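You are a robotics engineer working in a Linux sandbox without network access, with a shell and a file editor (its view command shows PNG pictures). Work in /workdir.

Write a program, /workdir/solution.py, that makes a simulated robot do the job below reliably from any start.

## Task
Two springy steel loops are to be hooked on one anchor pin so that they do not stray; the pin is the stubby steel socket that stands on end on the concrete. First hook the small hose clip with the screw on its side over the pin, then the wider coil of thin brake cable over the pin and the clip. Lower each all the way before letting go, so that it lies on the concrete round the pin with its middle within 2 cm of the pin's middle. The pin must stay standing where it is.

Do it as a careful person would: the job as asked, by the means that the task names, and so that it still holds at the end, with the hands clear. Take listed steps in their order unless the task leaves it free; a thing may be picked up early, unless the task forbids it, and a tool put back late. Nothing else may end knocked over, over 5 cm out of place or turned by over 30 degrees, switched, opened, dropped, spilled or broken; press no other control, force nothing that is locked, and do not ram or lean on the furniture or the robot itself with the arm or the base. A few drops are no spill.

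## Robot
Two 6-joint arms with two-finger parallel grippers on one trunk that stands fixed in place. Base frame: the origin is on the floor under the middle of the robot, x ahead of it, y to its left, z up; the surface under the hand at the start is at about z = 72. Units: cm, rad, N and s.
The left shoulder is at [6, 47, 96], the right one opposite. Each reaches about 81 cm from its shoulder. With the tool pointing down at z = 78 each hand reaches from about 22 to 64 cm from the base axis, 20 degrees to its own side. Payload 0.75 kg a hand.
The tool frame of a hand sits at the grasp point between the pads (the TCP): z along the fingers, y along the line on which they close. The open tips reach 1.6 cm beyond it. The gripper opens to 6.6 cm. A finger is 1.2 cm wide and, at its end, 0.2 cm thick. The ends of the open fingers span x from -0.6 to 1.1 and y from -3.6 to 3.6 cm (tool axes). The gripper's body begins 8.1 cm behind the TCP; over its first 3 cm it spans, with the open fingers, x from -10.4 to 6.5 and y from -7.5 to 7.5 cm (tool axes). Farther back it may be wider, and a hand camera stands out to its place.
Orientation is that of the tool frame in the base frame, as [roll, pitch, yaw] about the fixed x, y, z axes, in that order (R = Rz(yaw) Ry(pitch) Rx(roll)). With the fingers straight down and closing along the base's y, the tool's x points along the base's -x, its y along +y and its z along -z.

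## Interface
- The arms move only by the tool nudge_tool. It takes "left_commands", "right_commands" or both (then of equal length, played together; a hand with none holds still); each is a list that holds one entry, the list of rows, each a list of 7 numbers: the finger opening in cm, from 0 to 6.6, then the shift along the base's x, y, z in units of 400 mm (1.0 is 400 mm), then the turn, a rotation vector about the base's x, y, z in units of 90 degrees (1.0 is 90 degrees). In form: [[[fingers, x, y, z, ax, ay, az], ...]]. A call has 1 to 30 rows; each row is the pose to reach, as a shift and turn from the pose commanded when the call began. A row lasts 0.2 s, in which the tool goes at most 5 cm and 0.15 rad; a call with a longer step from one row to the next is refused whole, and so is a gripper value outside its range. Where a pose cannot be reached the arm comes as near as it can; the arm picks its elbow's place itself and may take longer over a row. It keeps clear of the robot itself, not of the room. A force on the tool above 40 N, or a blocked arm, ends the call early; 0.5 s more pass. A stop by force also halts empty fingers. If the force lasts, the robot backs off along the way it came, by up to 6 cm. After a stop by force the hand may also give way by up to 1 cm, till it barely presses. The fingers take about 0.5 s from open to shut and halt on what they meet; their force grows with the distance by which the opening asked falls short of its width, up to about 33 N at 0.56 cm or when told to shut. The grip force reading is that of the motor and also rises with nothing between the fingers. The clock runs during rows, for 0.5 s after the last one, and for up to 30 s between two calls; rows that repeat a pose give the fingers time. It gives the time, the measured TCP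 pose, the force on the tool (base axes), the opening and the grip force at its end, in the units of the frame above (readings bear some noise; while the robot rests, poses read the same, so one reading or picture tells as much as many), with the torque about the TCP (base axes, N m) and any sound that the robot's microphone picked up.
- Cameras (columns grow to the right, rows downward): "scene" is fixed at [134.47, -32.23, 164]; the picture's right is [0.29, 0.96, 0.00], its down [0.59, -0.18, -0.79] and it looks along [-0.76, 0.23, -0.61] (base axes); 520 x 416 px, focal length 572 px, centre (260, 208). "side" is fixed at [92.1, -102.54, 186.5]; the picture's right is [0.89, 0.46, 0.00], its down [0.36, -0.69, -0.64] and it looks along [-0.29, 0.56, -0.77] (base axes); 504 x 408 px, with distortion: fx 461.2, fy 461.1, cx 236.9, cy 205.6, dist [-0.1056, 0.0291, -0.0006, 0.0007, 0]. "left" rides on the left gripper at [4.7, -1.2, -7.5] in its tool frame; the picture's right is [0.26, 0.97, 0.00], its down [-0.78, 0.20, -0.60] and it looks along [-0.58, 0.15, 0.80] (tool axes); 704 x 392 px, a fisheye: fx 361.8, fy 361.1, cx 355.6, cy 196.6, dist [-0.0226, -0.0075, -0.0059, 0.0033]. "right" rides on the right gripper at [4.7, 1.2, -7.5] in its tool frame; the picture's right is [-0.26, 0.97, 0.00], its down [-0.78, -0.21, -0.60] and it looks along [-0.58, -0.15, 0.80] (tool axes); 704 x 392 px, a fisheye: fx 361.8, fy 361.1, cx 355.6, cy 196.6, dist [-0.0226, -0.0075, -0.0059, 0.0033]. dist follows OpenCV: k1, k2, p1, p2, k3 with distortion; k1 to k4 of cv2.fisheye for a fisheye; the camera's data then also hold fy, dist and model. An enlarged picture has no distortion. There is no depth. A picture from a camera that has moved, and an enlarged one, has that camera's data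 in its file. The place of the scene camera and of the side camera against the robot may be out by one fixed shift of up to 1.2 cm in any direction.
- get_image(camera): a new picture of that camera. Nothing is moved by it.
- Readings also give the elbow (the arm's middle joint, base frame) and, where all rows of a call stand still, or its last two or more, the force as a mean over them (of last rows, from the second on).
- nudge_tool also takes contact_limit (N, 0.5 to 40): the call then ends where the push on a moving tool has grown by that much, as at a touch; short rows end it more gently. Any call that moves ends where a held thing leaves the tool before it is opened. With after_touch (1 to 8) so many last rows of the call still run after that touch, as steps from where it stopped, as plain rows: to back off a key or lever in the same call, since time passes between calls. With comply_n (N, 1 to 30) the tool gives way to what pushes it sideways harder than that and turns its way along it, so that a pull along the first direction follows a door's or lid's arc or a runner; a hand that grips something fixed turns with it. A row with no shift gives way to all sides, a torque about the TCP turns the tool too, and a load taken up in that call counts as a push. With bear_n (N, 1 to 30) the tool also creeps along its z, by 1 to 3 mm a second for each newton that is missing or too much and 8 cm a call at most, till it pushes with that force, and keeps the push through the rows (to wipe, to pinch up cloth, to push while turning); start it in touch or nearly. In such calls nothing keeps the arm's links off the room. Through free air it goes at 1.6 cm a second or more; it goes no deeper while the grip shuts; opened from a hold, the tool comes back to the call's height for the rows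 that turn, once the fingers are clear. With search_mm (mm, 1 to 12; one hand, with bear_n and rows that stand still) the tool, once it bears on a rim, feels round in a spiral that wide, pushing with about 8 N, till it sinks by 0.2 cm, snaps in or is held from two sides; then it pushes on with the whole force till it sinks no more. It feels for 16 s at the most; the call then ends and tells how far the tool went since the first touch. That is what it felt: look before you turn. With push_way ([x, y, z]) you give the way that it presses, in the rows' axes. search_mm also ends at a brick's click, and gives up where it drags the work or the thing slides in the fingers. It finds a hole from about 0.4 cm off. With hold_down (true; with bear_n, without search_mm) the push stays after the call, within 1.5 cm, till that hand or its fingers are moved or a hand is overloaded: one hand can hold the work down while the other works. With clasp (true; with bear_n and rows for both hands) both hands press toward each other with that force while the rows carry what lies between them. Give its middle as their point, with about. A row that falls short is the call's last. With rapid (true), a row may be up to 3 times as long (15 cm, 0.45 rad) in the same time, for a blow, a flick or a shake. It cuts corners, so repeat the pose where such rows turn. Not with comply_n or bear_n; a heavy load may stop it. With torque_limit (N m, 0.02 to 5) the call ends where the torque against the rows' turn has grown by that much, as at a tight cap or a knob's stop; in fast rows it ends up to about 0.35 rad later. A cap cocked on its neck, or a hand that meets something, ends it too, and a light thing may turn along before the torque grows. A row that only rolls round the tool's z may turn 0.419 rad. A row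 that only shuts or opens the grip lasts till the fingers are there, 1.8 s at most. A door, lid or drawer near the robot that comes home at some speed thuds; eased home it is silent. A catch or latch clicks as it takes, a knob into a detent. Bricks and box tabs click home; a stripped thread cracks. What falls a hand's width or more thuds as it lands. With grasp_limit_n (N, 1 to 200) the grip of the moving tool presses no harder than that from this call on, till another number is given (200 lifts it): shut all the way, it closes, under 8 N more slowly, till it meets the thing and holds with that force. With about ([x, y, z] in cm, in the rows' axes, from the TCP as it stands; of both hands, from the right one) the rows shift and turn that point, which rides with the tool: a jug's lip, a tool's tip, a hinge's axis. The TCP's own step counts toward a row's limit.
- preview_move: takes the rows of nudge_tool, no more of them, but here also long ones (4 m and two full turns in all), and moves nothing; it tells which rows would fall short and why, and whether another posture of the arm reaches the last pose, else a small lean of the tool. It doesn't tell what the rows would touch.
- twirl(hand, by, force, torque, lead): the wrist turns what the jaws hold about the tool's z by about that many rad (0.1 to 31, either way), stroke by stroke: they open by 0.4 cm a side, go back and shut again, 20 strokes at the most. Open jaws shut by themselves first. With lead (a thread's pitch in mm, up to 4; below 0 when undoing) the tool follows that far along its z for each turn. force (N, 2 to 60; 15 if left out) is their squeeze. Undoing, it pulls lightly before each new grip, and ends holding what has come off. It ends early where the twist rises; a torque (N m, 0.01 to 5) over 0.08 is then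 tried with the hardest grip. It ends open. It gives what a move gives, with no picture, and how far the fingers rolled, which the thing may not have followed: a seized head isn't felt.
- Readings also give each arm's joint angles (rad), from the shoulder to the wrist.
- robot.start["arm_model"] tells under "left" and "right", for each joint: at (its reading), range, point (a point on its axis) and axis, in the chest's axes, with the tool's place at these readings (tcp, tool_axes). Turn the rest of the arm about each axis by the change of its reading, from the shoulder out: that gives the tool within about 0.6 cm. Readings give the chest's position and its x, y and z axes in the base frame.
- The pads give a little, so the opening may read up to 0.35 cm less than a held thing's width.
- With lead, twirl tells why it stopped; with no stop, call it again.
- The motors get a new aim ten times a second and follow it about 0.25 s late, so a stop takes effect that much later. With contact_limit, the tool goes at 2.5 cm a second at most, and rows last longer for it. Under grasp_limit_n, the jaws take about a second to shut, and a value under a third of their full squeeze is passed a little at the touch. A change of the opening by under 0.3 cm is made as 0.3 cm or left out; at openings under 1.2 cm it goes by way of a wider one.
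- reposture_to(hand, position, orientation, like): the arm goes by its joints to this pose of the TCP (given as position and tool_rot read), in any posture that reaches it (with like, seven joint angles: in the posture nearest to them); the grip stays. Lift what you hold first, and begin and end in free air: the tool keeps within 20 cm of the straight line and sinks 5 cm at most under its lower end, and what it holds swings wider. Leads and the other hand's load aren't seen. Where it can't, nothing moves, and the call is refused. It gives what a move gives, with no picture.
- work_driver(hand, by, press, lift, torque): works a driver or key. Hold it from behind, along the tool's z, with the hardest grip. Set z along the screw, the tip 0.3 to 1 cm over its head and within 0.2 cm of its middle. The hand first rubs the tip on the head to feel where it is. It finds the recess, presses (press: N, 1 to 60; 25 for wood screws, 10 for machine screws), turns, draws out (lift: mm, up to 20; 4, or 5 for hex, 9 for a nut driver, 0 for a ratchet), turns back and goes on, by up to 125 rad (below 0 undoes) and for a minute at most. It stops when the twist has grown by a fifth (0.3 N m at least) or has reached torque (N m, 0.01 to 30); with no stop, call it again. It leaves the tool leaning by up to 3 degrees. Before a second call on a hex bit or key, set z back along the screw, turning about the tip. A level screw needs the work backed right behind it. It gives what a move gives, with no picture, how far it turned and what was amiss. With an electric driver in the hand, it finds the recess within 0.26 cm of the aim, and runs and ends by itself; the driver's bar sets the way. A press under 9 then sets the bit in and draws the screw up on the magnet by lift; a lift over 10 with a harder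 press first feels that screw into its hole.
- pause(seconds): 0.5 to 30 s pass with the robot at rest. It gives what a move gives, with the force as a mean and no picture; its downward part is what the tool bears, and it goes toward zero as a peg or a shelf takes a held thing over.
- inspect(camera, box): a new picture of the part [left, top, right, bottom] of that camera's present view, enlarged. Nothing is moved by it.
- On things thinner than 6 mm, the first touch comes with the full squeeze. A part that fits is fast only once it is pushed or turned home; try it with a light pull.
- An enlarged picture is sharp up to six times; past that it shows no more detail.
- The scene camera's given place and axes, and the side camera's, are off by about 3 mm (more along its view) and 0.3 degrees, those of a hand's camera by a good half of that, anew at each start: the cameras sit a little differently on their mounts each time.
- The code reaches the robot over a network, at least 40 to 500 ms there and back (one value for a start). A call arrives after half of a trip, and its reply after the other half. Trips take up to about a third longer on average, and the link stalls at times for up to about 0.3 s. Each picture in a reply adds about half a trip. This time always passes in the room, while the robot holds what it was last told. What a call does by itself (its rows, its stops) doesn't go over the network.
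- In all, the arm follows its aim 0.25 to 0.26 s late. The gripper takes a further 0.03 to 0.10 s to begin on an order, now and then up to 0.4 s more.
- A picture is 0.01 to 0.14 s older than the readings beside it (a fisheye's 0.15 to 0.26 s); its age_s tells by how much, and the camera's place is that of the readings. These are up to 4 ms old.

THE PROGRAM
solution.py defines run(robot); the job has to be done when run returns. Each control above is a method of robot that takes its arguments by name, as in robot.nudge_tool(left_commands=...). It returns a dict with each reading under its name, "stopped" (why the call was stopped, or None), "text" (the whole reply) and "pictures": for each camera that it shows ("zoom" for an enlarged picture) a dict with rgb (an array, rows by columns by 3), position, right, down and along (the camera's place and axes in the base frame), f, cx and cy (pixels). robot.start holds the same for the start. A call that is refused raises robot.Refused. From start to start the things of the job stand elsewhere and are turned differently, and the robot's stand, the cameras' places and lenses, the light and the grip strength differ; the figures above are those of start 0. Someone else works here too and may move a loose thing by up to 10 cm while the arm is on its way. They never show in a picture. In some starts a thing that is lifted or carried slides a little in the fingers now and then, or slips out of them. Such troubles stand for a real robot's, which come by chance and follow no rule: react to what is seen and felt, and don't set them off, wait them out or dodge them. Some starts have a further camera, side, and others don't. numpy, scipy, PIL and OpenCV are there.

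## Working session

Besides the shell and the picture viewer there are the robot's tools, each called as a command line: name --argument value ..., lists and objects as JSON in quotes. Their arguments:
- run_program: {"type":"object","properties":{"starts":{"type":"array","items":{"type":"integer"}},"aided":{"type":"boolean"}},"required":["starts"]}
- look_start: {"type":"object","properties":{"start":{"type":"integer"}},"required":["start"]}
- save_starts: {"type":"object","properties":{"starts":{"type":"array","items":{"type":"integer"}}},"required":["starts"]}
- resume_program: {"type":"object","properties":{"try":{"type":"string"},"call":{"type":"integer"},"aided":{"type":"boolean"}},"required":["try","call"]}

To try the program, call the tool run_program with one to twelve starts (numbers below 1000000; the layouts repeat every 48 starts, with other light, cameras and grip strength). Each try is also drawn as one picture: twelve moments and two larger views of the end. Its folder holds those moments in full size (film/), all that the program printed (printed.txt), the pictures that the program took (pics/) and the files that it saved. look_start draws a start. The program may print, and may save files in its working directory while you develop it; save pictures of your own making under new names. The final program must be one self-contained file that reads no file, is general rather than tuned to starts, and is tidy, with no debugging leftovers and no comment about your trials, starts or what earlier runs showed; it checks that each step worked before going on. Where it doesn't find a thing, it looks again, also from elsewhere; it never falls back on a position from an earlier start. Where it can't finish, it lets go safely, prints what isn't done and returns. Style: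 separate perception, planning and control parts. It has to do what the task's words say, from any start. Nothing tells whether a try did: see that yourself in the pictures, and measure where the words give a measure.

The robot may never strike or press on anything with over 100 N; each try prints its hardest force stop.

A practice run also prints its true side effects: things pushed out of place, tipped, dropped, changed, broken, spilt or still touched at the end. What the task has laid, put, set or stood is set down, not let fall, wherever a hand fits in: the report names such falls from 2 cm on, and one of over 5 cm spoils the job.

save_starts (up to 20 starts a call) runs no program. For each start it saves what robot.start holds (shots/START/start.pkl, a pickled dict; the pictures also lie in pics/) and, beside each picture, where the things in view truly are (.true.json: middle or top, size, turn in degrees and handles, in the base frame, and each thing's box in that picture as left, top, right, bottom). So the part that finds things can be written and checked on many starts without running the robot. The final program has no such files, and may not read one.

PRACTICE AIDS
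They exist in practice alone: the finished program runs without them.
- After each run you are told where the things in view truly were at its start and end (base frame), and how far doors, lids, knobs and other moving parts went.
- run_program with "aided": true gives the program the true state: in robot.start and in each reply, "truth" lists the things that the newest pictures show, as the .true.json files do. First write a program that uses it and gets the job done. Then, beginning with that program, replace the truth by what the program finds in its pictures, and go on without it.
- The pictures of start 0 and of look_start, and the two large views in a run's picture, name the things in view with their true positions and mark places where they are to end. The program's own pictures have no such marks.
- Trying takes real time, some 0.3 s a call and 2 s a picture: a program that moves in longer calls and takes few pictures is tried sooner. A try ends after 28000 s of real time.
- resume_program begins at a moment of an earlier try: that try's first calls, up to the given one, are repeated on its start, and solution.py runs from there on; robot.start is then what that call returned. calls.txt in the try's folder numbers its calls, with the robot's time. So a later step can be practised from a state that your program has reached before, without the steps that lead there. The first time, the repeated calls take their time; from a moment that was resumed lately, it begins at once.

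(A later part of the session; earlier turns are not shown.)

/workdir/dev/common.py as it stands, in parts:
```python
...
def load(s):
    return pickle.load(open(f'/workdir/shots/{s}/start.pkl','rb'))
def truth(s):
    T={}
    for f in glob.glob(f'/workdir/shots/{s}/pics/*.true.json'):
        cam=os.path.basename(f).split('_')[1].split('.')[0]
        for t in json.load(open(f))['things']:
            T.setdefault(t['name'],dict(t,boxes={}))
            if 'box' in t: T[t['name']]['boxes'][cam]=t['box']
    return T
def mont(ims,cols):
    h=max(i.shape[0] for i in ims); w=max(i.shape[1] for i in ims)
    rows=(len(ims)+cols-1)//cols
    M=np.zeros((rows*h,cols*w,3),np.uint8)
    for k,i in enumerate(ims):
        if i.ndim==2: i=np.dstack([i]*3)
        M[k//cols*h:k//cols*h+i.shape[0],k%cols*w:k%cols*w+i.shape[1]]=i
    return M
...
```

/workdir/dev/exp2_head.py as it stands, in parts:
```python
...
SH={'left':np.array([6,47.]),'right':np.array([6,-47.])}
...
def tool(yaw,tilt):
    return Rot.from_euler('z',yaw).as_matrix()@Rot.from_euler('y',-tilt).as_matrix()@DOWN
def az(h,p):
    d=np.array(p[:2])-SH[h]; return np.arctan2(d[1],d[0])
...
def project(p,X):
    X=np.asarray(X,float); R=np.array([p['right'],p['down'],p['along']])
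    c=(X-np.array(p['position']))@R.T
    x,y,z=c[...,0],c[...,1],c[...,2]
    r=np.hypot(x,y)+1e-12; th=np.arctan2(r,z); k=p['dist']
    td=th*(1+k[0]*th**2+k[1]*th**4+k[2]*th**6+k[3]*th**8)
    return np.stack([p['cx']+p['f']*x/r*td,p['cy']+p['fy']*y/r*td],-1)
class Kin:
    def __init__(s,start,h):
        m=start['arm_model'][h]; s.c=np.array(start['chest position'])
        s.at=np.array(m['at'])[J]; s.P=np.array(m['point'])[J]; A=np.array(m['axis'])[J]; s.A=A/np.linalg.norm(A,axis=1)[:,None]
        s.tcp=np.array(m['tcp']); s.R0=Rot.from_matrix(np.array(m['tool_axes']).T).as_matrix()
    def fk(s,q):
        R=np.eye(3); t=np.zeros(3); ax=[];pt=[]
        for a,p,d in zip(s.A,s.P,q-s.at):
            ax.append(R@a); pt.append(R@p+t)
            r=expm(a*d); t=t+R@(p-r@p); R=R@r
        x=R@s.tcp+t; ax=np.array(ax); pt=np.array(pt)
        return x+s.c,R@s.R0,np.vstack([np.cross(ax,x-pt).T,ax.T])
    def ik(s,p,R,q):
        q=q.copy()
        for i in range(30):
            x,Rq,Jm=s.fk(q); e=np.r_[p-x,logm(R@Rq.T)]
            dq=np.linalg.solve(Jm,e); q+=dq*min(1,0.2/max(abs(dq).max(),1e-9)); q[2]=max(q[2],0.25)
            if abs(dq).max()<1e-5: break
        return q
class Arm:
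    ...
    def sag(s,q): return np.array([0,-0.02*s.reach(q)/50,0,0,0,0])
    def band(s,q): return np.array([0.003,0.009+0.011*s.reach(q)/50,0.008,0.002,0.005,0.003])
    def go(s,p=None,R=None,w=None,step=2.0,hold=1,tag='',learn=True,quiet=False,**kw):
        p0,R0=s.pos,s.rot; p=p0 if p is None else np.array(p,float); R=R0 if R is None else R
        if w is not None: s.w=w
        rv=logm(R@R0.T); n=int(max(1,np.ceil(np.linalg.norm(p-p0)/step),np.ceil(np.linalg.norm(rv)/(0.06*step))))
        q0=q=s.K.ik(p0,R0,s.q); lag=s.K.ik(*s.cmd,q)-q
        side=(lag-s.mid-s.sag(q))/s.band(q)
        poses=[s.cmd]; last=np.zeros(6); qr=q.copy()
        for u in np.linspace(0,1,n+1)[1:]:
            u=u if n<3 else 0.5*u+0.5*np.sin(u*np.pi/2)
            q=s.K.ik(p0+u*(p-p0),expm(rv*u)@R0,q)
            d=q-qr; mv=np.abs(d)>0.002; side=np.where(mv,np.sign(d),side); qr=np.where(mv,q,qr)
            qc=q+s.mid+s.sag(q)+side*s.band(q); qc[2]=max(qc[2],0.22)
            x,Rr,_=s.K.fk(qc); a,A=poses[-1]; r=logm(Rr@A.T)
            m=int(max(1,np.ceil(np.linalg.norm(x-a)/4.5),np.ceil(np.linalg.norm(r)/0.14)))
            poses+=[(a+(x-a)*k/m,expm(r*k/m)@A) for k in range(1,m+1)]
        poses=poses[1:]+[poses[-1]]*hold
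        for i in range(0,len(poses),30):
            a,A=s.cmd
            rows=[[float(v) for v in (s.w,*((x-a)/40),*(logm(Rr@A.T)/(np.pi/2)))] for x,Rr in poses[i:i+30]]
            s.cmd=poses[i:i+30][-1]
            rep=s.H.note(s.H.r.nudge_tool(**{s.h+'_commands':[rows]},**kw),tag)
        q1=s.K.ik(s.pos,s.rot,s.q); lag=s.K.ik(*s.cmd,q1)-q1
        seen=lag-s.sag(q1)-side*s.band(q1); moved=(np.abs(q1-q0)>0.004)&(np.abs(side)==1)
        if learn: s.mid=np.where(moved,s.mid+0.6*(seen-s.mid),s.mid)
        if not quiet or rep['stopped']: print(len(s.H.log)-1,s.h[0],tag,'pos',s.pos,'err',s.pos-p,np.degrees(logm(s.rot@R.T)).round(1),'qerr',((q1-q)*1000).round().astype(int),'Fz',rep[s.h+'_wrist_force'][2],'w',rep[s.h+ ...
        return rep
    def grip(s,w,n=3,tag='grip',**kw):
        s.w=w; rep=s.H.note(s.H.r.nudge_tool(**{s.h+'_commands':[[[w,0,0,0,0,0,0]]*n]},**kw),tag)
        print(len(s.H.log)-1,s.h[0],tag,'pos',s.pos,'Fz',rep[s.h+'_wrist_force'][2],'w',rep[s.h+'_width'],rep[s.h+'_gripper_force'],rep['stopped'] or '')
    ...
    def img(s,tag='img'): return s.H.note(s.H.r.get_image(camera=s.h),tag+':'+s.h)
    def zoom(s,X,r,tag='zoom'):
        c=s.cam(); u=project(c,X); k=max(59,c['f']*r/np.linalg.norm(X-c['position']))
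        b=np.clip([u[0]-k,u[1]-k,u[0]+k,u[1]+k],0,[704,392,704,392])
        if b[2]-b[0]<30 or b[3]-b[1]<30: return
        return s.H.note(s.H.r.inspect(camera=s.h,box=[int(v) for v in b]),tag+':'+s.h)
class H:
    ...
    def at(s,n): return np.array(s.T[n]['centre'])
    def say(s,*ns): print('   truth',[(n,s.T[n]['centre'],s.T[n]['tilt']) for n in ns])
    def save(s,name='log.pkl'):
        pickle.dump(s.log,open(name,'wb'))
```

run_program --starts '[8,45]' --aided true

```text
start 8: the program ran to its end; ended at 89 s after 71 calls; force stops 0; side effects: none; picture: runs/006_start8/film.png
truly, at the start (base frame, cm): hose clip middle [45.0, 11.0, 72.6], turned 74.0 degrees; concrete work stage top [60.0, 12.0, 72.0], turned -90.0 degrees; coiled brake cable middle [46.8, -16.2, 72.2], turned 84.0 degrees; socket middle [34.4, -3.5, 73.4], turned -90.0 degrees; screwdriver middle [65.8, 21.0, 72.8], turned -152.0 degrees; 13 mm spanner middle [59.1, -29.0, 72.3], turned -177.0 degrees; pliers handle middle [61.8, -22.0, 72.6], turned to 0.0 degrees (shut 0.0, open 28.0); red pliers middle [62.3, -24.2, 72.6], turned 2.0 degrees; pliers handle middle [62.7, -16.4, 72.5], turned to 0.0 degrees (shut 0.0, open 28.0); black pliers middle [62.5, -17.5, 72.5], turned 10.0 degrees; steel pin middle [67.9, 5.1, 72.3], turned -177.0 degrees; open tin middle [28.0, -49.0, 75.7], turned -90.0 degrees; 10 mm spanner middle [73.0, 12.8, 72.3], turned 152.0 degrees; 22 mm washer middle [71.2, 25.4, 72.1], turned -90.0 degrees; crank dust cap middle [75.0, 15.0, 72.4], turned -90.0 degrees; crank dust cap middle [74.2, 8.4, 72.4], turned -90.0 degrees
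truly, at the end (base frame, cm): hose clip middle [34.4, -3.8, 72.6], turned 48.0 degrees; concrete work stage top [60.0, 12.0, 72.0], turned -90.0 degrees; coiled brake cable middle [34.5, -3.2, 72.2], turned 103.0 degrees; socket middle [34.4, -3.5, 73.4], turned -90.0 degrees; pliers handle middle [62.7, -16.4, 72.5], turned to 0.0 degrees (shut 0.0, open 28.0); black pliers middle [62.5, -17.5, 72.5], turned 10.0 degrees; screwdriver middle [65.8, 21.0, 72.8], turned -152.0 degrees; steel pin middle [67.9, 5.1, 72.3], turned -177.0 degrees; pliers handle middle [61.8, -22.0, 72.6], turned to 0.0 degrees (shut 0.0, open 28.0); red pliers middle [62.3, -24.2, 72.6], turned 2.0 degrees; 13 mm spanner middle [59.1, -29.0, 72.3], turned -177.0 degrees; 10 mm spanner middle [73.0, 12.8, 72.3], turned 152.0 degrees; crank dust cap middle [74.2, 8.4, 72.4], turned -90.0 degrees
truly, parts that move: pliers handle turns from 0 (shut) to 28 (open) degrees: 0 at the start, 0 to 0 on the way, 0 at the end; pliers handle turns from 0 (shut) to 28 (open) degrees: 0 at the start, 0 to 0 on the way, 0 at the end; pedal platform turns from 0 (shut) to 360 (open) degrees: 0 at the start, 0 to 0 on the way, 0 at the end; pliers handle turns from 0 (shut) to 28 (open) degrees: 0 at the start, 0 to 0 on the way, 0 at the end
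.2 0.7 0.1] qerr [  1   0  22  11 -14  -4] Fz -0.7 w 2.6 0.2 
tilt 0.0
hold [ 0.3 -4.2  1.4]
40 r hover pos [ 44.23 -12.6   77.4 ] err [-0.28  0.07 -0.2 ] [ 0.4  0.7 -0.1] qerr [ 0  1  6 15 -3 -7] Fz 4.4 w 2.6 0.0 
42 r near pos [ 44.31 -12.49  75.11] err [-0.2   0.18  0.01] [ 0.7  0.5 -0.3] qerr [-1 -2  4 17 -3 -4] Fz 5.2 w 2.6 0.1 
44 r down pos [ 44.35 -12.42  73.69] err [-0.16  0.25  0.09] [ 0.8  0.2 -0.3] qerr [ 1 -4  5 16 -7 -3] Fz 6.7 w 2.6 0.1 
45 r press pos [ 44.35 -12.41  73.68] err [-0.16  0.26  0.68] [ 0.8  0.2 -0.2] qerr [  1 -16   7  16   4  -4] Fz 14.7 w 2.58 0.0 
   truth [('coiled brake cable', [46.8, -16.2, 72.2], 0)]
47 r grip pos [ 44.13 -12.    73.65] Fz 13.6 w 0.56 32.7 
   truth [('coiled brake cable', [46.1, -15.2, 72.2], 0)]
49 r lift pos [ 43.73 -12.04  77.25] err [-0.4  -0.04 -0.4 ] [ 0.2  1.  -0.2] qerr [-1  4  8 17 -1 -5] Fz -8.3 w 0.56 32.6 
   truth [('coiled brake cable', [45.7, -15.3, 75.9], 1)]
in hand [ 0.3  -3.73  1.2 ]
52 r standoff pos [27.55 -7.12 77.6 ] err [-0.07 -0.05 -0.  ] [-0.2  0.4 -0.3] qerr [-1  2 -3  7  8 -1] Fz -5.8 w 0.56 32.6 
   truth [('coiled brake cable', [30.5, -9.4, 76.2], 1), ('socket', [34.4, -3.5, 73.4], 0)]
55 r over pos [31.4  -1.31 77.54] err [-0.04 -0.1  -0.06] [-0.1  0.4 -0.4] qerr [-2  1  1  7  3  1] Fz 2.7 w 0.56 32.8 
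   truth [('coiled brake cable', [34.3, -3.6, 76.2], 1), ('socket', [34.4, -3.5, 73.4], 0)]
57 r fix pos [31.48 -1.25 77.12] err [-0.02 -0.04 -0.02] [ 0.1  0.3 -0. ] qerr [-2 -1  2  6 -1 -5] Fz 4.7 w 0.56 33.5 
   truth [('coiled brake cable', [34.4, -3.5, 75.8], 1)]
61 r fix pos [31.24 -1.28 76.37] err [-0.14 -0.03 -0.15] [ 0.1  0.3 -0. ] qerr [ 0  0  5  7 -5 -3] Fz 4.0 w 0.56 32.9 
   truth [('coiled brake cable', [34.2, -3.6, 75.0], 1)]
63 r fix pos [31.29 -1.13 74.76] err [-0.15  0.05 -0.01] [ 0.2  0.1 -0. ] qerr [ 2 -2  5  4 -5  0] Fz 5.5 w 0.56 33.0 
   truth [('coiled brake cable', [34.2, -3.4, 73.4], 1)]
65 r set pos [31.47 -0.95 73.65] err [-0.02  0.28  0.59] [ 0.7 -0.2 -0. ] qerr [  2 -12   3   3  -2   1] Fz 11.5 w 0.56 32.7 
   truth [('coiled brake cable', [34.4, -3.2, 72.3], 1), ('socket', [34.4, -3.5, 73.4], 0)]
67 r grip pos [31.59 -0.95 73.66] Fz 0.3 w 1.57 0.1 
   truth [('coiled brake cable', [34.5, -3.2, 72.2], 0), ('socket', [34.4, -3.5, 73.4], 0)]
69 r away pos [31.65 -0.93 79.69] err [0.06 0.02 0.03] [ 0.1 -0.  -0. ] qerr [-1  0 -1  0 -1  0] Fz -9.2 w 1.57 0.0 
   truth [('coiled brake cable', [34.5, -3.2, 72.2], 0), ('socket', [34.4, -3.5, 73.4], 0)]

start 45: the program ran to its end; ended at 458 s after 265 calls; force stops 8, the hardest at 40 N; side effects: none; picture: runs/006_start45/film.png
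truly, at the start (base frame, cm): hose clip middle [44.3, 26.6, 72.6], turned 48.0 degrees; concrete work stage top [60.0, 12.0, 72.0], turned -90.0 degrees; coiled brake cable middle [34.4, -4.6, 72.2], turned -17.0 degrees; socket middle [57.9, -0.7, 73.4], turned -90.0 degrees; screwdriver middle [65.8, 21.1, 72.8], turned -152.0 degrees; pliers handle middle [62.7, -16.4, 72.5], turned to 0.0 degrees (shut 0.0, open 28.0); black pliers middle [62.5, -17.5, 72.5], turned 10.0 degrees; pliers handle middle [61.8, -22.0, 72.6], turned to 0.0 degrees (shut 0.0, open 28.0); red pliers middle [62.3, -24.2, 72.6], turned 2.0 degrees; 13 mm spanner middle [59.1, -29.0, 72.3], turned -177.0 degrees; steel pin middle [67.9, 5.1, 72.3], turned -177.0 degrees; 22 mm washer middle [71.2, 25.4, 72.1], turned -90.0 degrees
truly, at the end (base frame, cm): hose clip middle [47.6, 31.7, 72.6], turned 95.0 degrees; concrete work stage top [60.0, 12.0, 72.0], turned -90.0 degrees; coiled brake cable middle [34.4, -4.6, 72.2], turned -17.0 degrees; 13 mm spanner middle [59.1, -29.0, 72.3], turned -177.0 degrees; pliers handle middle [61.8, -22.0, 72.6], turned to 0.0 degrees (shut 0.0, open 28.0); red pliers middle [62.3, -24.2, 72.6], turned 2.0 degrees; black pliers middle [62.5, -17.5, 72.5], turned 10.0 degrees; pliers handle middle [62.7, -16.4, 72.5], turned to 0.0 degrees (shut 0.0, open 28.0); open tin middle [28.0, -49.0, 75.7], turned -90.0 degrees; socket middle [57.9, -0.7, 73.4], turned -90.0 degrees; freewheel middle [74.8, -25.9, 73.9], turned -80.0 degrees; pedal middle [36.3, -64.1, 73.0], turned -10.0 degrees; grease jar middle [67.6, -49.5, 77.3], turned -90.0 degrees; claw hammer middle [74.0, -37.0, 73.2], turned -35.0 degrees; steel pin middle [67.9, 5.1, 72.3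], turned -177.0 degrees; pedal platform middle [36.0, -65.4, 73.0], turned to 0.0 degrees (shut 0.0, open 360.0)
truly, parts that move: pliers handle turns from 0 (shut) to 28 (open) degrees: 0 at the start, 0 to 0 on the way, 0 at the end; pliers handle turns from 0 (shut) to 28 (open) degrees: 0 at the start, 0 to 0 on the way, 0 at the end; pedal platform turns from 0 (shut) to 360 (open) degrees: 0 at the start, 0 to 0 on the way, 0 at the end; pliers handle turns from 0 (shut) to 28 (open) degrees: 0 at the start, 0 to 0 on the way, 0 at the end
  3.66 94.42] Fz 1.9 w 0.0 26.0 
   truth [('coiled brake cable', [34.4, -4.6, 72.2], 0)]
237 r lift pos [ 39.23 -18.98  76.45] err [ 17.43 -22.64 -21.97] [-83.1 -23.3  -9.1] qerr [-240  738 -131 -739 -759  -48] Fz 2.7 w 0.0 0.1 stopped in row 13 (right hand): the force on the tool passed its limit at 40 N (the readings are from after the stop); the commanded pose is now the measured one
   truth [('coiled brake cable', [34.4, -4.6, 72.2], 0)]
in hand [ -8.85   5.6  -11.77]
240 r standoff pos [ 37.26 -18.37  74.53] err [-18.3   -8.07  12.81] [-78.7  -3.6   7. ] qerr [  481  -253   302 -1141 -1235   759] Fz -2.7 w 0.0 0.0 stopped in row 8 (right hand): the force on the tool passed its limit at 40 N (the readings are from after the stop); the commanded pose is now the measured one
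   truth [('coiled brake cable', [34.4, -4.6, 72.2], 0), ('socket', [57.9, -0.7, 73.4], 0)]
243 r over pos [ 36.1  -18.83  73.58] err [-24.68 -13.19  11.86] [-82.    0.7  23.5] qerr [ 477 -670 1235 -911 -695  286] Fz -0.5 w 0.0 0.1 stopped in row 4 (right hand): the force on the tool passed its limit at 40 N (the readings are from after the stop); the commanded pose is now the measured one
   truth [('coiled brake cable', [34.4, -4.6, 72.2], 0), ('socket', [57.9, -0.7, 73.4], 0)]
247 r fix pos [ 44.02 -22.01  79.09] err [-15.58  -7.08   1.91] [-92.6 -10.7  24.5] qerr [  487    13   300 -1437  -948   531] Fz -11.6 w 0.0 0.1 
   truth [('coiled brake cable', [34.4, -4.6, 72.2], 0)]
252 r fix pos [ 31.96 -33.15  76.94] err [-35.56 -15.04  -5.15] [-92.   20.1 -22.2] qerr [ 510  -91  903 -881 -889 1107] Fz 8.5 w 0.0 0.1 
   truth [('coiled brake cable', [34.4, -4.6, 72.2], 0)]
255 r fix pos [ 32.88 -32.28  78.98] err [-22.58  -3.03   0.84] [-97.7  14.3 -27. ] qerr [  663   343  -129 -1513 -1476  1895] Fz -12.6 w 0.0 0.0 
   truth [('coiled brake cable', [34.4, -4.6, 72.2], 0)]
259 r set pos [ 35.7  -27.68  77.93] err [-20.68   0.7   -0.55] [-86.2  -2.7 -40.8] qerr [  700   390  -252 -1514 -1459  2081] Fz 3.5 w 0.0 0.2 
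   truth [('coiled brake cable', [34.4, -4.6, 72.2], 0), ('socket', [57.9, -0.7, 73.4], 0)]
261 r grip pos [ 35.59 -27.82  77.98] Fz 3.1 w 1.5 0.0 
   truth [('coiled brake cable', [34.4, -4.6, 72.2], 0), ('socket', [57.9, -0.7, 73.4], 0)]
264 r away pos [ 35.81 -23.14  78.09] err [ 0.22  4.68 -5.89] [-78.7   1.4 -40.3] qerr [  491   971 -1168 -1884 -1700  2299] Fz -6.5 w 1.5 0.0 
   truth [('coiled brake cable', [34.4, -4.6, 72.2], 0), ('socket', [57.9, -0.7, 73.4], 0)]
```

```bash
cd /workdir; grep -v truth runs/006_start45/printed.txt | cut -c1-170 | head -24; echo; head -32 runs/006_start8/printed.txt | cut -c1-150
```

```text
2 l high pos [43.77 26.88 85.76] err [-0.53  0.28 -0.44] [-0.2  1.2  0.2] qerr [ -6   0  17  14   0 -10] Fz 4.0 w 6.6 0.1 
tilt 0.0
hold [0.3  0.   1.25]
5 l hover pos [44.26 26.44 77.69] err [-0.3  -0.02 -0.16] [-0.5  0.4  0.2] qerr [-1 -2 11 14 -7 -7] Fz 5.7 w 6.6 0.2 
7 l near pos [44.54 26.15 75.4 ] err [-0.02 -0.31  0.05] [-0.9 -0.1  0.2] qerr [ 1 -2  3 18 -9 -9] Fz 5.4 w 6.6 0.2 
9 l down pos [44.45 26.11 73.84] err [-0.11 -0.35 -0.01] [-0.7  0.4  0.2] qerr [  2   2  -3  20   1 -10] Fz 6.5 w 6.6 0.0 
11 l grip pos [44.72 26.05 73.78] Fz 3.8 w 0.0 18.9 
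13 l lift pos [44.54 25.91 77.69] err [-0.18 -0.14 -0.09] [-0.5  0.3  0.2] qerr [ 0  0  5 14 -4 -7] Fz -9.5 w 0.0 18.9 
in hand [0.   6.6  5.02]
16 l standoff pos [29.78  0.12 81.69] err [-0.23  0.12 -0.13] [0.1 0.7 0.4] qerr [-1  0  5 11  3  2] Fz 2.1 w 0.0 18.9 
18 l over pos [32.3 -3.7 81.7] err [-0.24  0.02 -0.12] [-0.2  0.7  0.4] qerr [-1 -3 10 13 -4  3] Fz 0.9 w 0.0 18.5 
57 l fix pos [ 35.39 -25.62  88.97] err [12.69  9.78  3.67] [-82.  -29.8   2.1] qerr [   -189   -1177     444     -58 -204446     -67] Fz 5.0 w 0.0 18.8 
89 l fix pos [ 23.72  -8.83 120.64] err [-2.07 48.49 28.67] [140.9 107.6 -11.7] qerr [   -83   -980     73  12676 -60631  55708] Fz -0.8 w 0.0 19.5 
121 l fix pos [ 8.72  4.11 84.97] err [ -5.4   44.64 -36.87] [ 18.3 -39.2   5.9] qerr [   279   -994   1124   -566  -6818 -81138] Fz 7.4 w 0.0 19.0 
149 l set pos [-33.61  11.26 108.74] err [-32.73  38.85  24.27] [23.9 86.9 36.1] qerr [  447 -1477     7 11332 17417 97364] Fz -7.6 w 0.0 18.6 
151 l grip pos [-33.62  11.32 108.77] Fz -1.1 w 5.97 0.0 
163 l away pos [-37.56  23.59 115.1 ] err [-3.94 12.27  0.33] [ 97.8 123.1 -19.1] qerr [    73    395    472  -3669    520 -32115] Fz -6.9 w 5.97 0.0 
169 r high pos [40.88 11.39 81.85] err [ -6.41 -19.73  -1.29] [-39.   34.3  -1.4] qerr [  -12 -1074   999  3292 -2200 -3057] Fz 1.4 w 6.6 0.1 
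tilt 515.662015617741
hold [0.3  0.   1.76]
172 r hover pos [44.32 15.75 88.14] err [ -2.81 -15.07  13.02] [-36.1  36.4  -2.1] qerr [  -12 -1162   672   235   230    32] Fz 10.1 w 6.6 0.1 
176 r near pos [44.76 17.46 95.97] err [ -2.37 -13.36  23.35] [-68.4  -1.6  11.7] qerr [ -225 -1318   438 -1313   406   854] Fz 4.8 w 6.6 0.0 stopped in row 3 (right hand
182 r down pos [41.37 22.12 97.57] err [-5.76 -8.7  26.45] [-66.9  -1.   10.8] qerr [ -127 -1238   191 -1403   547  1014] Fz -2.5 w 6.6 0.1 
184 r grip pos [41.36 22.17 97.73] Fz -1.0 w 0.0 18.3 

2 l high pos [44.88 11.25 85.81] err [-0.12  0.25 -0.39] [-0.4  0.9 -0. ] qerr [ -8   0  14  16  -6 -13] Fz 0.8 w 6.61 0.0 
tilt 0.0
hold [0.3  0.   1.25]
5 l hover pos [44.75 10.82 77.51] err [-0.47  0.02 -0.34] [-0.4  1.3  0.1] qerr [ -2   2   9  23   1 -10] Fz 5.2 w 6.61 0.0 
7 l near pos [45.11 10.59 75.51] err [-0.11 -0.21  0.16] [-0.6 -0.1 -0.4] qerr [  2  -7   8   8 -10  -9] Fz 4.3 w 6.61 0.1 
9 l down pos [44.94 10.92 73.62] err [-0.28  0.12 -0.23] [ 0.4  0.4 -0.6] qerr [ 2  1  7 -1  1 -8] Fz 5.6 w 6.61 0.1 
   truth [('hose clip', [45.0, 11.0, 72.6], 0)]
11 l grip pos [45.04 10.96 73.63] Fz 6.4 w 3.95 12.4 
   truth [('hose clip', [45.4, 11.3, 72.7], 1)]
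13 l lift pos [44.69 11.21 77.11] err [-0.35  0.25 -0.52] [ 0.7  0.8 -0.5] qerr [ 1  8  4  0  7 -7] Fz -8.5 w 3.95 12.4 
   truth [('hose clip', [45.0, 11.6, 76.2], 1)]
in hand [0.02 0.5  0.91]
16 l standoff pos [31.85  0.15 77.97] err [ 0.08 -0.01  0.26] [-0.3 -0.1 -0.5] qerr [ -2  -6   3   2  -2 -11] Fz 3.3 w 3.95 12.7 
   truth [('hose clip', [32.3, 0.5, 77.1], 0), ('socket', [34.4, -3.5, 73.4], 0)]
19 l over pos [33.9  -3.68 77.68] err [-0.08  0.08 -0.03] [-0.  -0.3  0.2] qerr [  2  -9  19  -4 -13   6] Fz 2.9 w 3.95 11.9 
   truth [('hose clip', [34.3, -3.3, 76.8], 0), ('socket', [34.4, -3.5, 73.4], 0)]
21 l fix pos [33.95 -3.91 77.03] err [-0.05 -0.03 -0.05] [ 0.1 -0.1 -0.2] qerr [ 2  2 -3 -2  1 -1] Fz 3.6 w 3.95 12.7 
   truth [('hose clip', [34.4, -3.5, 76.1], 0)]
25 l fix pos [33.87 -3.81 76.3 ] err [-0.08  0.1  -0.23] [-0.   0.   0.2] qerr [  0  -3  15   0 -11   3] Fz 2.6 w 3.95 12.5 
   truth [('hose clip', [34.3, -3.4, 75.4], 0)]
27 l fix pos [33.94 -4.07 74.99] err [-0.03 -0.16  0.29] [-0.4 -0.1 -0.2] qerr [ 1 -6  2  2 -3 -2] Fz 5.7 w 3.95 12.4 
   truth [('hose clip', [34.4, -3.7, 74.1], 0)]
29 l set pos [34.03 -4.18 73.55] err [ 0.09 -0.31  0.56] [-0.6 -0.3 -0.2] qerr [ 1 -7 -6  2  1 -4] Fz 9.8 w 3.95 13.1 
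   truth [('hose clip', [34.4, -3.8, 72.7], 1), ('socket', [34.4, -3.5, 73.4], 0)]
31 l grip pos [33.76 -4.39 73.59] Fz 8.7 w 5.91 0.0 
   truth [('hose clip', [34.4, -3.8, 72.6], 0), ('socket', [34.4, -3.5, 73.4], 0)]
33 l away pos [34.14 -4.34 80.09] err [0.38 0.05 0.5 ] [ 0.  -0.2  0.2] qerr [ -5   0 -17  -4  15  -1] Fz -6.0 w 5.94 0.0 
   truth [('hose clip', [34.4, -3.8, 72.6], 0), ('socket', [34.4, -3.5, 73.4], 0)]
37 r high pos [ 46.35 -16.23  85.21] err [-0.45 -0.03 -0.59] [0.2 0.7 0.1] qerr [  1   0  22  11 -14  -4] Fz -0.7 w 2.6 0.2 
tilt 0.0
hold [ 0.3 -4.2  1.4]
40 r hover pos [ 44.23 -12.6   77.4 ] err [-0.28  0.07 -0.2 ] [ 0.4  0.7 -0.1] qerr [ 0  1  6 15 -3 -7] Fz 4.4 w 2.6 0.0 
```

```bash
cd /workdir/dev; cat >> common.py <<'E'
def runlog(run): return pickle.load(open(f'/workdir/runs/{run}/log.pkl','rb'))
def pic(r): return next(iter(r['pictures'].values()))
def show(ims,cols,name='m1.png',scale=1):
    M=mont(ims,cols)
    if scale!=1: M=cv2.resize(M,None,fx=scale,fy=scale,interpolation=cv2.INTER_AREA)
    cv2.imwrite('/workdir/dev/'+name,M)
def label(im,t):
    im=np.ascontiguousarray(im); cv2.putText(im,t,(4,22),0,0.7,(0,255,255),2); return im
E
python3 -c "
from common import *
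L=runlog('006_start8')
ims=[]
for i,(tag,r) in enumerate(L):
    if 'zoom' in r.get('pictures',{}):
        p=pic(r); print(i,tag,p['rgb'].shape,p['f']); ims.append(label(p['rgb'][...,::-1],f'{i} {tag}'))
show([ims[k] for k in (1,2,3,4,7,8,9,11,13)],3,scale=0.72)
"
```

```text
4 ring:left (704, 704, 3) 1643.1
6 ring:left (704, 704, 3) 1014.6
15 held:left (704, 704, 3) 721.5
18 pin:left (704, 704, 3) 1460.4
23 held:left (704, 704, 3) 721.5
24 pin:left (704, 704, 3) 1269.8
35 end:left (704, 704, 3) 693.9
39 ring:right (704, 704, 3) 984.9
41 ring:right (704, 704, 3) 545.8
51 held:right (704, 704, 3) 227.0
54 pin:right (704, 704, 3) 1582.1
59 held:right (704, 704, 3) 227.0
60 pin:right (704, 704, 3) 1262.7
71 end:right (704, 704, 3) 668.5
```

View /workdir/dev/m1.png

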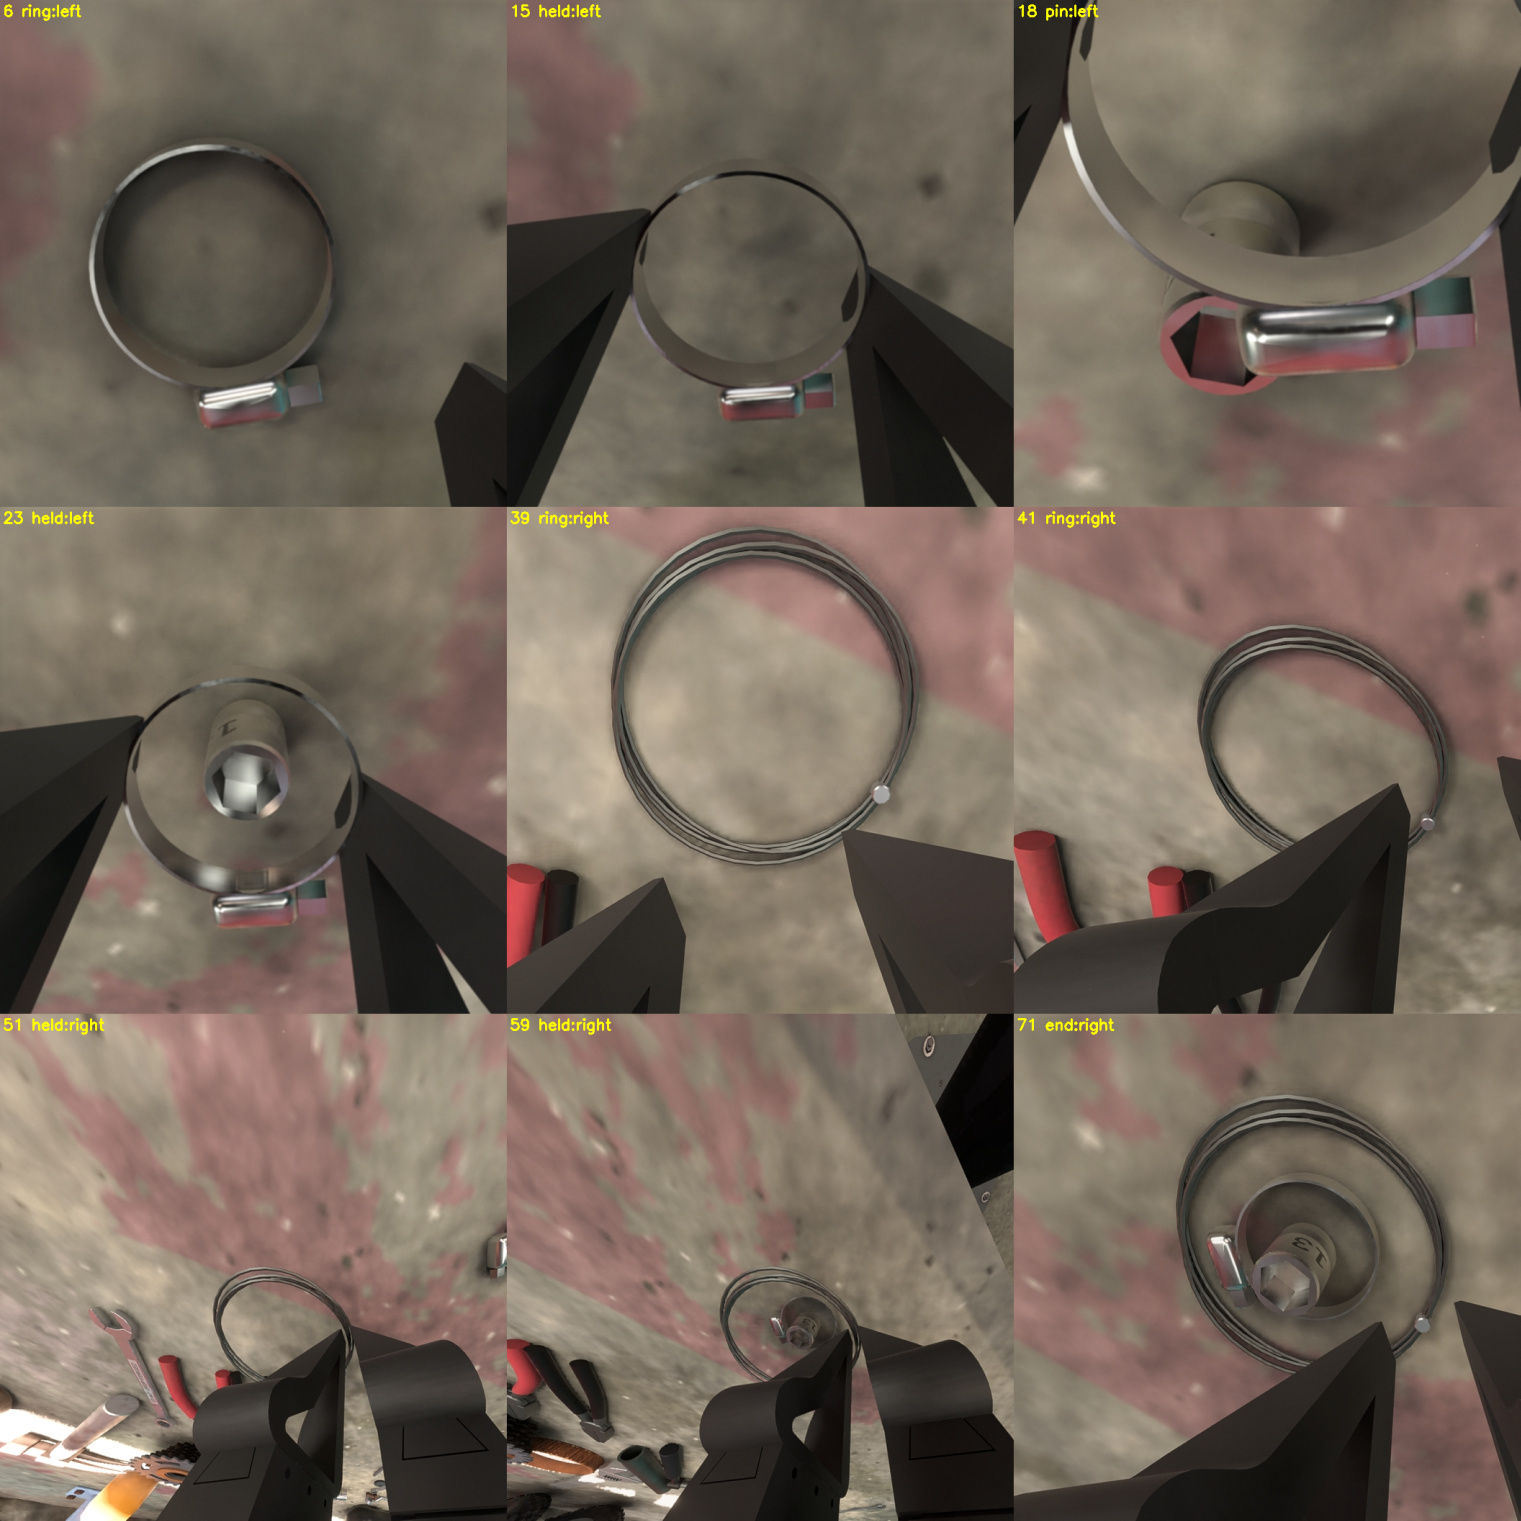

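```bash
cd /workdir/dev; python3 -c "
from common import *
for s in range(60):
    d=load(s); T=truth(s); p=d['pictures']['scene']; o=[]
    for n in ['hose clip','coiled brake cable','socket']:
        u=project(p,T[n]['centre']).astype(int); w=p['rgb'][max(u[1]-12,0):u[1]+12,max(u[0]-12,0):u[0]+12]
        o.append(int(np.percentile(w.mean(2),70)) if w.size else -1)
    hl=[int(np.percentile(d['pictures'][h]['rgb'][:100,100:600].mean(2),50)) for h in ('left','right')]
    if max(o)>185 or min(hl)<85 or max(hl)>190: print(s,o,hl)
"
cd ..; python3 - <<'E'
s=open('dev/exp2_head.py').read()
s=s.replace("side=(lag-s.mid-s.sag(q))/s.band(q)\n","side=(lag-s.mid-s.sag(q))/s.band(q); ex=side-np.clip(side,-1.5,1.5)\n        if learn: s.mid=s.mid+ex*s.band(q); side=side-ex\n")
s=s.replace("        q1=s.K.ik(s.pos","        if rep['stopped']: s.cmd=(s.pos,s.rot); raise RuntimeError(rep['stopped'])\n        q1=s.K.ik(s.pos")
s=s.replace("        if w is not None: s.w=w\n","        if w is not None: s.w=w\n        assert np.linalg.norm(p-20*R[:,2]-[*SH[s.h],96])<60.3 and p[2]>71.5,('reach',p)\n")
s=s.replace("class Kin:","_f=open('notes.txt','w')\ndef print(*a): _f.write(' '.join(map(str,a))+'\\n'); _f.flush()\nclass Kin:")
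open('dev/exp2_head.py','w').write(s)
E
cat dev/exp2_head.py > solution.py; cat >> solution.py <<'E'
CL,CO,PIN='hose clip','coiled brake cable','socket'
up=np.array([0,0,1.])
def need(h,*P):
    D=max(np.linalg.norm(p[:2]-SH[h]) for p in P)
    for t in np.radians(np.arange(0,60,2.5)):
        if D-21.3*np.sin(t)<58.6: return t
    return 9
def view(a,X,dist,ang=27):
    for t in np.radians(np.arange(-15,45,5)):
        R=tool(az(a.h,X),t); ray=np.array([-np.sin(np.radians(ang)),-a.cp[1]/9,np.cos(np.radians(ang))])
        p=X-R@(a.cp+ray/np.linalg.norm(ray)*dist)
        if np.linalg.norm(p-20*R[:,2]-[*SH[a.h],96])<58.5: return p,R
def park(s,h):
    sg=1 if h=='left' else -1
    s.arm[h].go([32,sg*33,95],tool(-sg*0.5,0),quiet=True)
def carry(s,h,name,dest,onpin):
    a=s.arm[h]; sg=1 if h=='left' else -1; rad=3.6 if name==CL else 5.0
    park(s,'left' if h=='right' else 'right')
    low=np.array([0.3+0.5,0,1.6])
    def hold(R):
        up_t=R.T@up
        g=np.array([0.3,0,1.6]); g=g+np.array([0,0,1.])*((low-g)@up_t+(0.35 if name==CL else 0.2))/up_t[2]
        return g+np.array([0,0 if name==CL else 4.15*sg,0])
    c=s.at(name); t=need(h,c,dest())
    if t>0.62: return False
    print('tilt',np.degrees(t))
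    R=tool(az(h,c),t); g=hold(R)
    a.go(c-R@g+9*up-4*np.sin(t)*R[:,2],R,w=6.6 if name==CL else 2.6,tag='high'); a.img(); a.zoom(c,rad+1.5,'high_'+name[0])
    if np.linalg.norm(c-s.at(name))>0.5: return False
    a.go(c-R@g+3.5*up,R,tag='hover',step=1); a.img(); a.zoom(c,rad,'hover_'+name[0])
    if np.linalg.norm(c-s.at(name))>0.5: return False
    a.go(c-R@g+1.5*up,R,tag='near',step=0.7)
    a.go(c-R@g,R,tag='down',step=0.5)
    if name==CO: a.go(c-R@g-0.6*up,R,tag='press',step=0.5,learn=False)
    a.img(); s.say(name)
    a.grip(0,grasp_limit_n=15 if name==CL else 200); a.img(); s.say(name)
    a.go(a.pos+4*up,R,tag='lift',step=0.7); a.img(); s.say(name); a.zoom(a.pos+a.rot@g,rad,'held_'+name[0])
    def held(): return s.at(name)[2]>73.5 and np.linalg.norm(s.at(name)-a.pos-a.rot@g)<2.5
    if not held(): print('LOST'); return False
    g2=a.rot.T@(s.at(name)-a.pos); print('in hand',g2)
    d=dest(); R2=tool(az(h,d),t); d=np.array([d[0],d[1],c[2]])
    back=np.r_[np.cos(az(h,d)),np.sin(az(h,d)),0]*(2.0 if name==CL else 3)
    a.go(d-R2@g2+5*up-back,R2,tag='standoff'); a.img(); s.say(name,PIN)
    if not held(): print('LOST'); return False
    if onpin: a.zoom(s.at(PIN),3.5,'standoff_p')
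    a.go(a.pos+d+4*up-s.at(name),R2,tag='over',step=1); a.img(); s.say(name,PIN)
    for z in (3.5,1.5):
        if not held(): print('LOST'); return False
        e=d+z*up-s.at(name); a.go(a.pos+e,R2,tag='fix',step=0.5); a.img(); s.say(name)
        if onpin: a.zoom(a.pos+a.rot@g,rad,'over_'+name[0]); a.zoom(s.at(PIN),2.5,'over_p')
    e=d-s.at(name); a.go(a.pos+e-0.4*up,R2,tag='set',step=0.5,learn=False); a.img(); s.say(name,PIN)
    a.grip(6.0 if name==CL else 1.4); a.img(); s.say(name,PIN)
    a.go(a.pos+6*up,R2,tag='away',step=0.7); s.say(name,PIN)
    a.go(*view(a,d,20,20),w=6.6,tag='look'); a.img(); a.zoom(d,6.5,'end_'+name[0]); s.say(name,PIN)
    return onpin
def run(robot):
    s=H(robot)
    try:
      for h,tiles in (('left',[(36,19),(54,19),(54,2),(36,2)]),('right',[(36,-15),(54,-15),(45,-32)])):
        park(s,'left' if h=='right' else 'right'); a=s.arm[h]
        for x,y in tiles:
            X=np.array([x,y,72.]); a.go(*view(a,X,34,30),tag='tile',quiet=True); a.img('tile'); a.zoom(X,11.5,'tile')
      for n in (CL,CO,PIN):
        X=s.at(n); h='left' if X[1]>0 else 'right'; park(s,'left' if h=='right' else 'right'); a=s.arm[h]
        a.go(*view(a,X,20,20),tag='look'); a.img(); a.zoom(X,6.5 if n==CO else 4.5,'look_'+n[0])
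      for name in (CL,CO):
       for k in range(4):
        pin=s.at(PIN); c=s.at(name)
        h=min(SH,key=lambda h:need(h,c,pin))
        if need(h,c,pin)>0.6:
            carry(s,min(SH,key=lambda h:need(h,c)),name,lambda:np.array([38,0,72.]),False)
        elif carry(s,h,name,lambda:s.at(PIN),True): break
    finally: s.save()
E
```

```text
3 [96, 100, 94] [124, 73]
15 [159, 250, 201] [126, 188]
25 [243, 217, 193] [135, 228]
31 [109, 254, 254] [113, 254]
46 [106, 221, 107] [114, 105]
47 [251, 128, 252] [117, 185]
```

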